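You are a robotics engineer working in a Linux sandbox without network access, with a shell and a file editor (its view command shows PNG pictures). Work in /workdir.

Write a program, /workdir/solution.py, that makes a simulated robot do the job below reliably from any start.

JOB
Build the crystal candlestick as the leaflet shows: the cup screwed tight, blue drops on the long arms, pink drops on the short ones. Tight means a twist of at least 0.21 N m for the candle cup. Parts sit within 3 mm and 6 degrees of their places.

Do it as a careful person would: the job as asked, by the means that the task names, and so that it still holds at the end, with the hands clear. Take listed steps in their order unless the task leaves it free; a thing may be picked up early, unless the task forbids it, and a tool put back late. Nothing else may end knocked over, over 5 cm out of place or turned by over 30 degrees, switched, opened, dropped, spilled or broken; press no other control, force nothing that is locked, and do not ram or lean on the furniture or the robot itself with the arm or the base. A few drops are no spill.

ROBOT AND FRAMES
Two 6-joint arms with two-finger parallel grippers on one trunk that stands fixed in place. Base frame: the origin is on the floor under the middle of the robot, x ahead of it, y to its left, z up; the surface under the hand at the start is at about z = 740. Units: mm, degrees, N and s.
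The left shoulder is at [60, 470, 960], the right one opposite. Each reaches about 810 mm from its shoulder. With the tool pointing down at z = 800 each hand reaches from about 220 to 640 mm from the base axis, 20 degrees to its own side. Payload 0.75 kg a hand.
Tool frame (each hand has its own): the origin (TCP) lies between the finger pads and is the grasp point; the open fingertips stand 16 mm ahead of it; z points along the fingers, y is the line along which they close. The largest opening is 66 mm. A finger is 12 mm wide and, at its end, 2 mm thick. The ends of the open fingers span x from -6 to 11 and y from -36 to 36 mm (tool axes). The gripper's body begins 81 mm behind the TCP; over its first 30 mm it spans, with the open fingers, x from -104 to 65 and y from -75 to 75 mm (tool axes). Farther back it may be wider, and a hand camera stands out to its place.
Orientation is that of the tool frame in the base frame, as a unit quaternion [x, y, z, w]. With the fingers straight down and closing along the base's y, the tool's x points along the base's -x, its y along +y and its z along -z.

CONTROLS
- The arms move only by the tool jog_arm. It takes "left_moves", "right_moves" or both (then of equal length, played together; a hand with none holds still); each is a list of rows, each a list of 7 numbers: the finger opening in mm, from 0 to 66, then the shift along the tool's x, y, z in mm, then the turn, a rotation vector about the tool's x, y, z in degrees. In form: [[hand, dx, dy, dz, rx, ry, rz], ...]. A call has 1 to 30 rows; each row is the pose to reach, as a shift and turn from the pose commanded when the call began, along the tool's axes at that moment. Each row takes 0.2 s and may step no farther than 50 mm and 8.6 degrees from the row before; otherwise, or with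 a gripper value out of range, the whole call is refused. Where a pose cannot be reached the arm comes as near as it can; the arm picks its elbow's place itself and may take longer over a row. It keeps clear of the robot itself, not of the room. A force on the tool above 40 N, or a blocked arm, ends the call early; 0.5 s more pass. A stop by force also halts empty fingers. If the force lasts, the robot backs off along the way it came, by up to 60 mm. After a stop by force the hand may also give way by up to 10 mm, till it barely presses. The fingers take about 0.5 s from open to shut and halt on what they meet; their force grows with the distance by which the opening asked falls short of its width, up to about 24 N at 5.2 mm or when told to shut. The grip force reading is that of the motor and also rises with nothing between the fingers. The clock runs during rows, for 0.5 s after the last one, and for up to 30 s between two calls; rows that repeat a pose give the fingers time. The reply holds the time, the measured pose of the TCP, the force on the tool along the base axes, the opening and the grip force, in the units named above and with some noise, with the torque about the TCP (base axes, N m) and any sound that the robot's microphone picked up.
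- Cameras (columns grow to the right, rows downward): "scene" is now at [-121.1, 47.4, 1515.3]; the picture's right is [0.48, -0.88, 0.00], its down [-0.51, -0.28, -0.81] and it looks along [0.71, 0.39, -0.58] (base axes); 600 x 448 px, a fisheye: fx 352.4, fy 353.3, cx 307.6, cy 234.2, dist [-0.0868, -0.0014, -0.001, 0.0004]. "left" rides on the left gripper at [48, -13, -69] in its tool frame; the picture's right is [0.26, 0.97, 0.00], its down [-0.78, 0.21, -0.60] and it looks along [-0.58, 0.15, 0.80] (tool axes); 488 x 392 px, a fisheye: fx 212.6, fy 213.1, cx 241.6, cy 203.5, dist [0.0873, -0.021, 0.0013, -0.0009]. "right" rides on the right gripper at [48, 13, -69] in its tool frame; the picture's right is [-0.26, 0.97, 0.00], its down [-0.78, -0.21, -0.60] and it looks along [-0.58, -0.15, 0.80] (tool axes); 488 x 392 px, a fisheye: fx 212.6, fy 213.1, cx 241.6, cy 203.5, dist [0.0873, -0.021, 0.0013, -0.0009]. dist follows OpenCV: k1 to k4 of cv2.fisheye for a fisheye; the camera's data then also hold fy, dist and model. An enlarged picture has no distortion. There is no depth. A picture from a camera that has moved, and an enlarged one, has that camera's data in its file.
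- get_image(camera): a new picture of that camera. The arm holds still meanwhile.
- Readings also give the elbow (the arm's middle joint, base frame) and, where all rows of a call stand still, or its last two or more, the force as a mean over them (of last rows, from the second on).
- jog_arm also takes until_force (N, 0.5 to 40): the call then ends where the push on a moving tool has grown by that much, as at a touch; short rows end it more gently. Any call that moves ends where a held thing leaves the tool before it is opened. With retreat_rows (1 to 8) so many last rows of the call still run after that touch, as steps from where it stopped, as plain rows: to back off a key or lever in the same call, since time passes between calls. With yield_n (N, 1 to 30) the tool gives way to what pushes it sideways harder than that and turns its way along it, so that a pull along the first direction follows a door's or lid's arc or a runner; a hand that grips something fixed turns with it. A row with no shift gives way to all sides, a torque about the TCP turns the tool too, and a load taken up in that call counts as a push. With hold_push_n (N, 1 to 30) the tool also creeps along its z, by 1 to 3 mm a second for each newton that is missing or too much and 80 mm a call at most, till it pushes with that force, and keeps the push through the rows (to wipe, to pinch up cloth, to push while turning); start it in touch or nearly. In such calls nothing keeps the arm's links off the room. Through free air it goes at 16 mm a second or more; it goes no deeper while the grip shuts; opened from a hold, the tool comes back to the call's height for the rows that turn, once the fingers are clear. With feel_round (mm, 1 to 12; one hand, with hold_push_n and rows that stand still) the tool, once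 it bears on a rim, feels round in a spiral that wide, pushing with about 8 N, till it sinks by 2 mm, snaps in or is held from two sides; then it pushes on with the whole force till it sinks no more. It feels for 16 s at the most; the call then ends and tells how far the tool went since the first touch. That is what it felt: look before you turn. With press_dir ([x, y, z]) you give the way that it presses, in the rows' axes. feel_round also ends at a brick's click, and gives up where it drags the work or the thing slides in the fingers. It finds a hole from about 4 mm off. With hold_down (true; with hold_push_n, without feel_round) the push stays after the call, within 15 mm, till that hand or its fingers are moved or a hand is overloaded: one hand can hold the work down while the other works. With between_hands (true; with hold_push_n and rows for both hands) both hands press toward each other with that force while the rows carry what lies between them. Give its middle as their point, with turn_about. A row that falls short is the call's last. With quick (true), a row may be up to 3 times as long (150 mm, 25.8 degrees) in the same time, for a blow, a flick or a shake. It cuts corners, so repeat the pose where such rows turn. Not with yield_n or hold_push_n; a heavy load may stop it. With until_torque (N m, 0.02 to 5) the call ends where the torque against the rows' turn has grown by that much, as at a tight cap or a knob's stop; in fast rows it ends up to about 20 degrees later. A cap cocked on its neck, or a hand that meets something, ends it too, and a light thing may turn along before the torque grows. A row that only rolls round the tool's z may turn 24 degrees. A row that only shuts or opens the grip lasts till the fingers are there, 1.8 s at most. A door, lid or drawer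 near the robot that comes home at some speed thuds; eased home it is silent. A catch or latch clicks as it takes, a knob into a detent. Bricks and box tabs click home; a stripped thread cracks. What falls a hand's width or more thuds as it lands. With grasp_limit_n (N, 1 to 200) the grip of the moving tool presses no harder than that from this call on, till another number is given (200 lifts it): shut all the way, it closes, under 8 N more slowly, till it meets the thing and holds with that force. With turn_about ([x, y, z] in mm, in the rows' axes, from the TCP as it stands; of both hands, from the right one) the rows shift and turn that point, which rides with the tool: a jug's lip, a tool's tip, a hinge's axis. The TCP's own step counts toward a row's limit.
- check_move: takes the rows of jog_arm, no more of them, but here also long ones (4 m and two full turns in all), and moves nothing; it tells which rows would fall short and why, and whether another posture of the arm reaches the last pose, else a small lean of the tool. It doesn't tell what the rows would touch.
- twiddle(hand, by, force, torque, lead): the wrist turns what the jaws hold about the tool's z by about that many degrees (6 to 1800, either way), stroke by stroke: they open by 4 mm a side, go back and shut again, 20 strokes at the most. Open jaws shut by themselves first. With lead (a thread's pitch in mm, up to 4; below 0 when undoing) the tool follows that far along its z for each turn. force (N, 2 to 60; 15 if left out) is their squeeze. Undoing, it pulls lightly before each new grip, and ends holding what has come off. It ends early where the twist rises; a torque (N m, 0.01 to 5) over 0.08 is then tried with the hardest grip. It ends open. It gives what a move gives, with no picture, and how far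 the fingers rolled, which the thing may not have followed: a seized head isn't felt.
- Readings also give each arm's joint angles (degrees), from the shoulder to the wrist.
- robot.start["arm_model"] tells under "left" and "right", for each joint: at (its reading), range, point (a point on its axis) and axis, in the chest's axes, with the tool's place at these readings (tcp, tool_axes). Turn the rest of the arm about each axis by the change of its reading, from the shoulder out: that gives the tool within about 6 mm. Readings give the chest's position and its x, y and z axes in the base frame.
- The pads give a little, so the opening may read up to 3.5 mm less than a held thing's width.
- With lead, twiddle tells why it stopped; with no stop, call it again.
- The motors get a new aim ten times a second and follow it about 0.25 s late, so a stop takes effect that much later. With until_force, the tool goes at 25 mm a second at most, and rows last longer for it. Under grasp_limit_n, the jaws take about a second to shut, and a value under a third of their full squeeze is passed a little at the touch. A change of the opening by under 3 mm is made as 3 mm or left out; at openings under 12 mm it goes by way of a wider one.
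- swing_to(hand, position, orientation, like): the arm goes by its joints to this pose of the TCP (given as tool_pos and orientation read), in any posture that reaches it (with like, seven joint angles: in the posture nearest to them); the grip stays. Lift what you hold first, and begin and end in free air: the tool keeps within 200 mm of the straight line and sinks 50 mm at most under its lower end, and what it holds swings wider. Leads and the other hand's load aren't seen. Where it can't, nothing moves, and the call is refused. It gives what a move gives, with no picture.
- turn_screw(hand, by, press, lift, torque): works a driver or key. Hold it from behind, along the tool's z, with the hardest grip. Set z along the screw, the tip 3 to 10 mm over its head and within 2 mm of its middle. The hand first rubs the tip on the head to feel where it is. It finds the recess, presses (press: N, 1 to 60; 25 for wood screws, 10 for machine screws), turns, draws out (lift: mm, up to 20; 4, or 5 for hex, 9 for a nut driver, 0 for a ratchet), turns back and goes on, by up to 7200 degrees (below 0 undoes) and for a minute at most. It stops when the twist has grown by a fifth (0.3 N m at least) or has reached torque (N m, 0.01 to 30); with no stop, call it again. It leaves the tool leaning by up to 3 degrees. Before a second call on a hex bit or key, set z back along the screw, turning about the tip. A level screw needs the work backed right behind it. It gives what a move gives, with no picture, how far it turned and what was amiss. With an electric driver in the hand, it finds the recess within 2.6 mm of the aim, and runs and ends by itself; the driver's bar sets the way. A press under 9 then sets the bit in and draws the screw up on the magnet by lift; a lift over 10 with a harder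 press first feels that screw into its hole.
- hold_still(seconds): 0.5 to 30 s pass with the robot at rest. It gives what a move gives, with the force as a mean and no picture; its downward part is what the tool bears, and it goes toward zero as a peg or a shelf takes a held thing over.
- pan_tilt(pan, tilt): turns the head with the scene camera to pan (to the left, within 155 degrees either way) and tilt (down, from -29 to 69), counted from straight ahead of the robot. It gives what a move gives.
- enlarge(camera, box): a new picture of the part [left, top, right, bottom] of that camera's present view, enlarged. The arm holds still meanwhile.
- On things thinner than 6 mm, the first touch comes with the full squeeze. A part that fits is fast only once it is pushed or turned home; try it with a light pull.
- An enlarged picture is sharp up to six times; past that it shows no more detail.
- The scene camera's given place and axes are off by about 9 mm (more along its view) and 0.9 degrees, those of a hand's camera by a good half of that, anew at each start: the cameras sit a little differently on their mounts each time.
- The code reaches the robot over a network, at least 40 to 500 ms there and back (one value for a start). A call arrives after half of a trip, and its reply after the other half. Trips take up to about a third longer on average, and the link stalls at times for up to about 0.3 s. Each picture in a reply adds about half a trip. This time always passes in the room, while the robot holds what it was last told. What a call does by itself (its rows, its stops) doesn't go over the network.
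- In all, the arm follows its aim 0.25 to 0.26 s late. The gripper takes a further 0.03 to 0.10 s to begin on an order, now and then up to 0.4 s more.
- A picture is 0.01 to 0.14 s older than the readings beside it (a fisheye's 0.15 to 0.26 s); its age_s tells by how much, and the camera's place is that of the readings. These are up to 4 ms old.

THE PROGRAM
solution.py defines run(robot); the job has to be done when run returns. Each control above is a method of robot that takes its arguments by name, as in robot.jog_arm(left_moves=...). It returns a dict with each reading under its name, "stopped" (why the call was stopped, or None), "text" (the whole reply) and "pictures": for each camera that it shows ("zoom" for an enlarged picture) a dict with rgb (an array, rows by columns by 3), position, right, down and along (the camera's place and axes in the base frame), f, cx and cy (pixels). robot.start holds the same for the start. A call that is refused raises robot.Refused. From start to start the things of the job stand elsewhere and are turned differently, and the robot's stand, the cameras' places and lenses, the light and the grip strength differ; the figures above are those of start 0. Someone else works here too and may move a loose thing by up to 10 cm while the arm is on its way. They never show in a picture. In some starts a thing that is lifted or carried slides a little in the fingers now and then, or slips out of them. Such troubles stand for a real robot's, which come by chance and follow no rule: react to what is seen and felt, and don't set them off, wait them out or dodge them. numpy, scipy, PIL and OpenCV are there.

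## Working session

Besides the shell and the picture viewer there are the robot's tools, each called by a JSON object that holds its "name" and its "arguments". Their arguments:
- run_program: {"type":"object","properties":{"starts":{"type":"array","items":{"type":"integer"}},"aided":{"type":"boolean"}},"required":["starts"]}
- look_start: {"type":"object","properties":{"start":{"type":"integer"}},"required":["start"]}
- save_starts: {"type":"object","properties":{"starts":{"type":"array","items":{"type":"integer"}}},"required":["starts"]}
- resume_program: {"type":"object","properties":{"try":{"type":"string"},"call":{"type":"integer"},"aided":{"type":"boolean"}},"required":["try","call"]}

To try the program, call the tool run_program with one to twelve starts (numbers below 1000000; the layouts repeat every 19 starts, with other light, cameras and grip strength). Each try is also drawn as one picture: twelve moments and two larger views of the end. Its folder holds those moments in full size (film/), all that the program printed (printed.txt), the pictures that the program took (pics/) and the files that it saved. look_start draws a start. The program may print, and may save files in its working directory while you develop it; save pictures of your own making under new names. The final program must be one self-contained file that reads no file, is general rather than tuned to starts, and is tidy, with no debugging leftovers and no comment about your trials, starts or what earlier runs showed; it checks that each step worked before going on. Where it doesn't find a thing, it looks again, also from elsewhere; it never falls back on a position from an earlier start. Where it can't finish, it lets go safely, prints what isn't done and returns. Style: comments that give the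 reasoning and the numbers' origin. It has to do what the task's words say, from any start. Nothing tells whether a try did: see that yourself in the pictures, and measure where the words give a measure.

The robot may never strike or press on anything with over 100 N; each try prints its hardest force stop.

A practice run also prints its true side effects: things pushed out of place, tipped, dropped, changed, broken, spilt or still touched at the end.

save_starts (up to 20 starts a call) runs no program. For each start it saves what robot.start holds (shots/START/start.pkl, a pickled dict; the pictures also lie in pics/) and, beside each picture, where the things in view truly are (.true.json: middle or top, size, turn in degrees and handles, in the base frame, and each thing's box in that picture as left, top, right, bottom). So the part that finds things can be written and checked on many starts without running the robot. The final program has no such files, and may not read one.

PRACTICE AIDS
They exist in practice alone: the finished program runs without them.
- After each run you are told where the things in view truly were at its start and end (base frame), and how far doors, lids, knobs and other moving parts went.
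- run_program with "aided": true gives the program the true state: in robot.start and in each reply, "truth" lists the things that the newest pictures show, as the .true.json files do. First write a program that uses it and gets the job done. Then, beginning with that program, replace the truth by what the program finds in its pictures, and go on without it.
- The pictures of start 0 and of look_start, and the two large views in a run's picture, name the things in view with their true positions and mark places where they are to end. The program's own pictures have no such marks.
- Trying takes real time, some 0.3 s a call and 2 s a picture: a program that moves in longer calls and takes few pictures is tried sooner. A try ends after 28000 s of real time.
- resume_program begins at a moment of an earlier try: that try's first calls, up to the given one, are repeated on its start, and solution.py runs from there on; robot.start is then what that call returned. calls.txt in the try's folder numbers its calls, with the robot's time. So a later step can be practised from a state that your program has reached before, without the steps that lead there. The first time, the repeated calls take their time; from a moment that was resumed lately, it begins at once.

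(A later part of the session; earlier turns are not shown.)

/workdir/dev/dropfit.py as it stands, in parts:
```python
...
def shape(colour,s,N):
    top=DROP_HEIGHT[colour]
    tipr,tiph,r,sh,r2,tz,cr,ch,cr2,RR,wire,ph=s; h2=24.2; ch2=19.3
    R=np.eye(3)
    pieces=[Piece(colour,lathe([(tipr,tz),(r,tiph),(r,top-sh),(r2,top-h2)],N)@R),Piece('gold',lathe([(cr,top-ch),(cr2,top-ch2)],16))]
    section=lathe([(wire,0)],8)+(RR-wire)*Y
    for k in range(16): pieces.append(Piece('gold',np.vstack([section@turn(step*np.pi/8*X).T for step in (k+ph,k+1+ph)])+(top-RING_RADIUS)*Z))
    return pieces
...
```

View /tmp/m141.png

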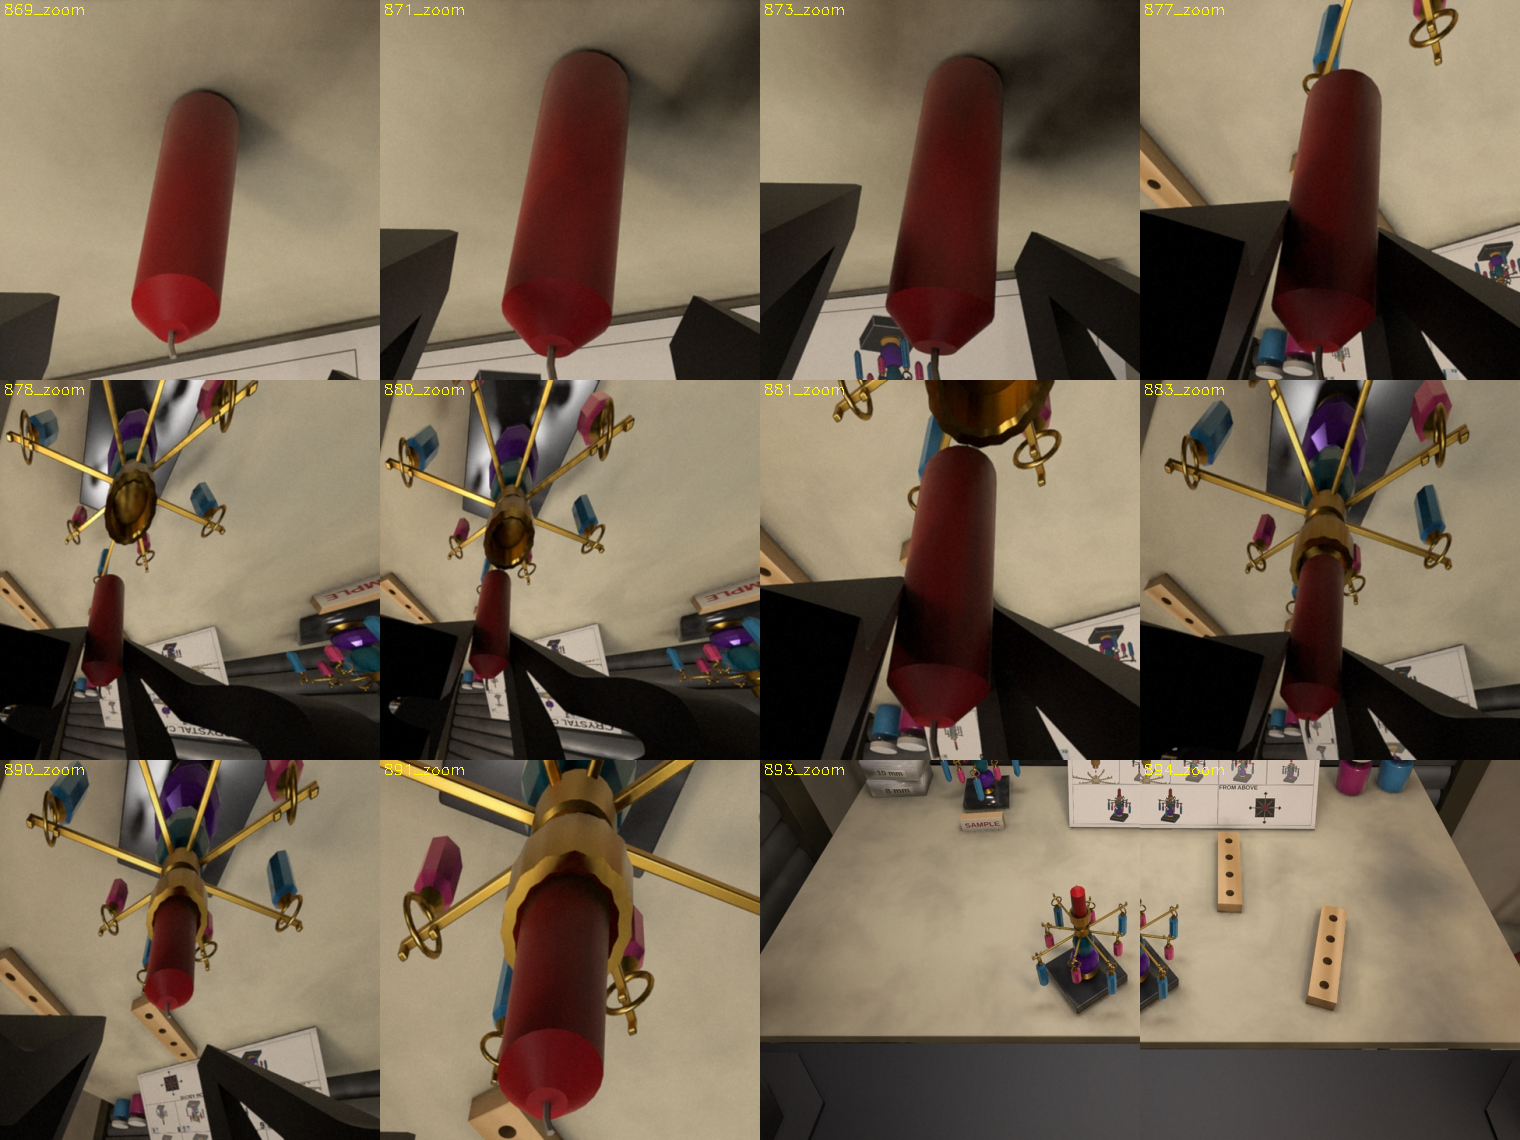

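View /tmp/m142.png

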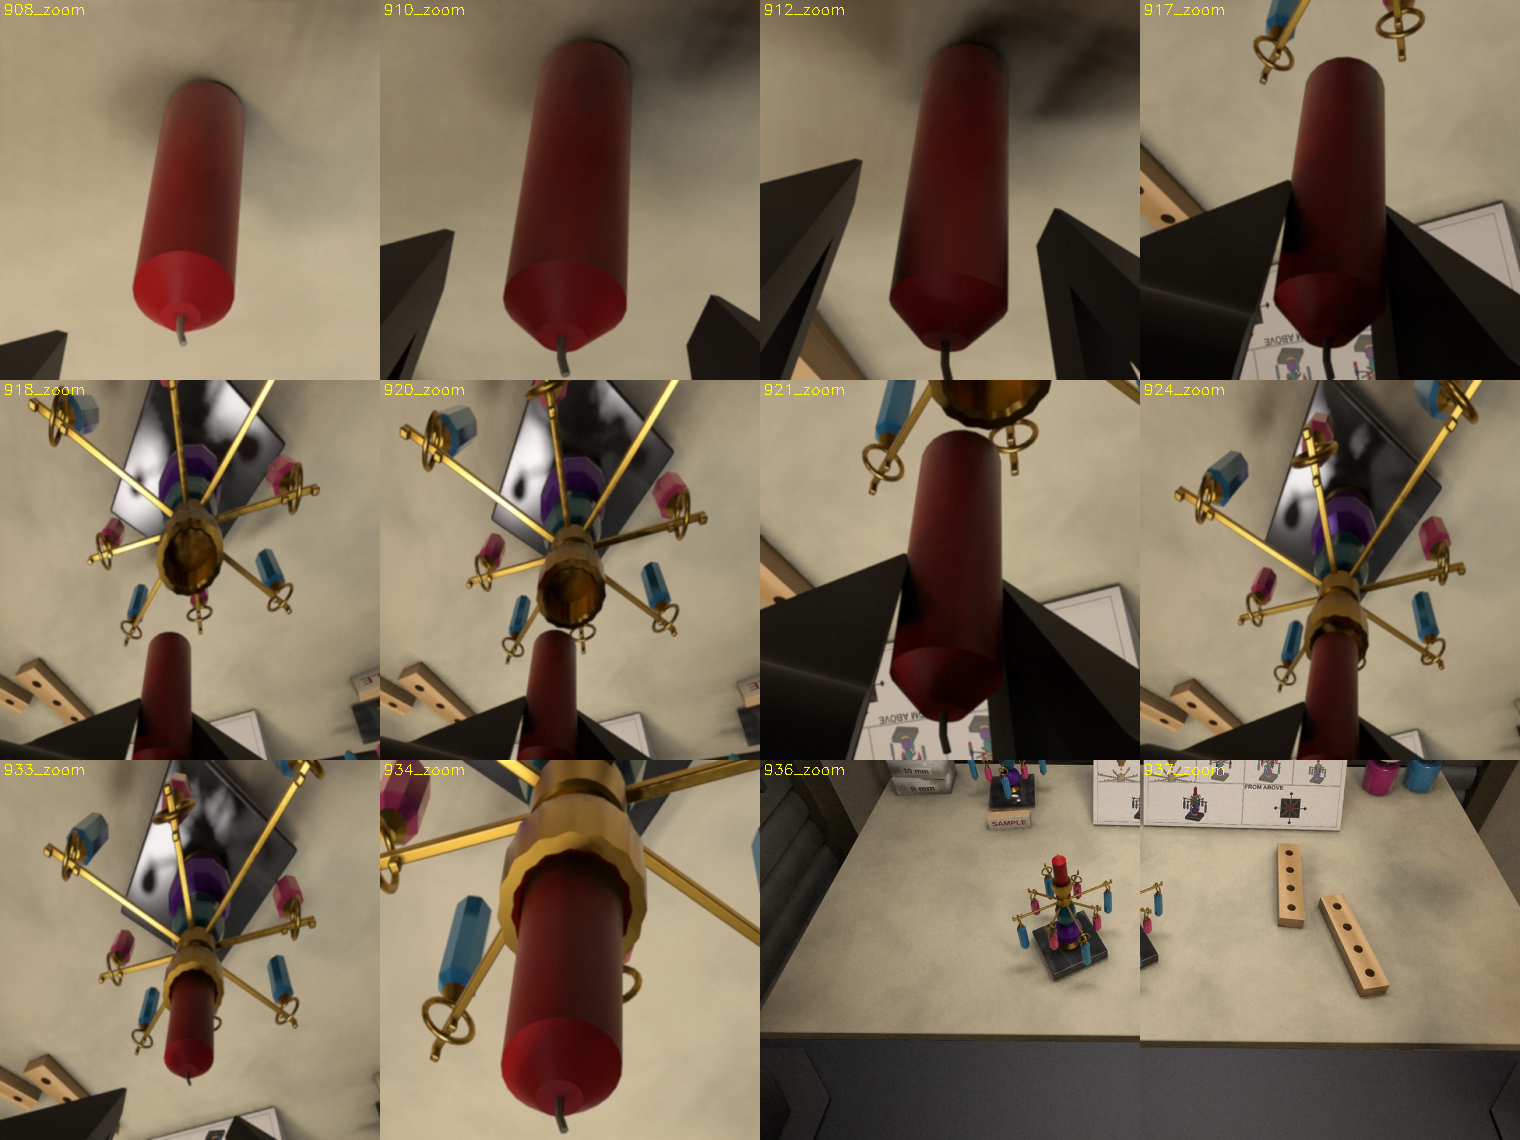

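View /tmp/m143.png

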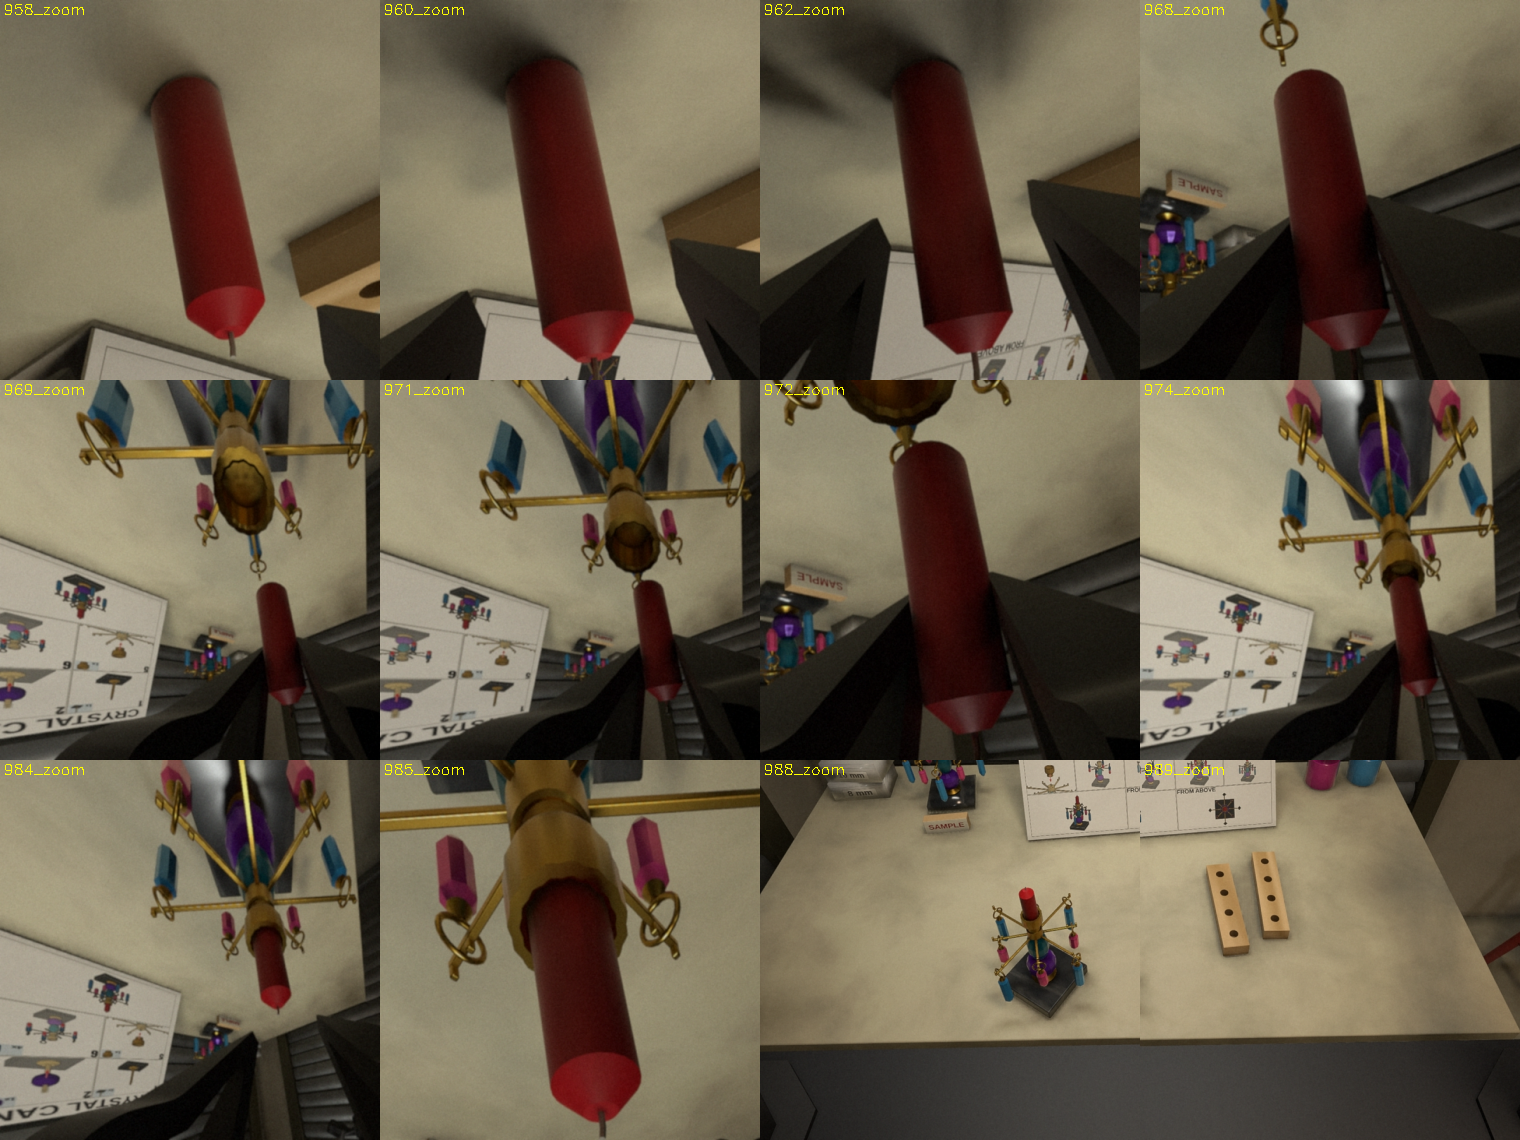

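```bash
cd /workdir; python3 - <<'EOF'
import cv2,numpy as np
items=[('runs/062_start141/pics/893_zoom.png',(1020-760,870-760,1140-760,1020-760)),
       ('runs/062_start142/pics/936_zoom.png',(1000-760,845-760,1120-760,995-760)),
       ('runs/062_start143/pics/988_zoom.png',(980-760,875-760,1100-760,1025-760))]
out=[]
for f,b in items:
    im=cv2.imread(f); s=max(im.shape[:2])/380
    x0,y0,x1,y1=[int(v*s) for v in b]
    out.append(cv2.resize(im[y0:y1,x0:x1],(520,650),interpolation=cv2.INTER_CUBIC))
cv2.imwrite('/tmp/ends.png',np.hstack(out))
EOF
wc -l solution.py; python3 -m py_compile solution.py && echo compiles; grep -nE "open\(|imread|imwrite|pickle|np\.load|np\.save|truth|start [0-9]|TODO|debug" solution.py; grep -nE "^(import|from) " solution.py; grep -n "print(" solution.py; cmp solution.py runs/062_start144/solution.py && echo "identical to last tried"
```

```text
2471 solution.py
compiles
8:import itertools
9:from collections import Counter
10:from contextlib import suppress
11:from functools import partial
13:import cv2
14:import numpy as np
15:from scipy.spatial import ConvexHull
16:from scipy.spatial.transform import Rotation
2448:            print(f'Could not {name}: {why}.')
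2465:            print('Not done:', ', '.join(name for name, _ in self.open_steps()))
2467:            print(f'The candlestick is built; the cup took {self.tightened:.2f} N m.')
identical to last tried
```

View /tmp/ends.png

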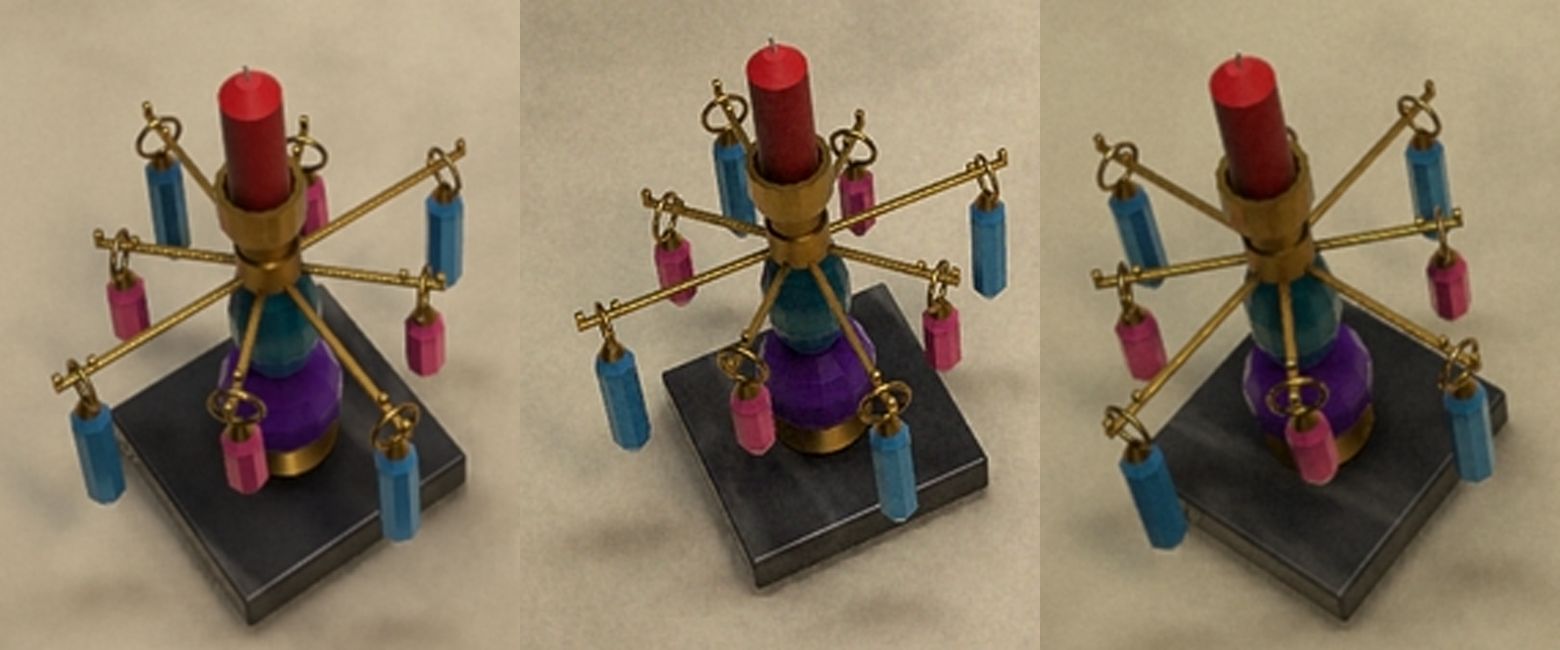

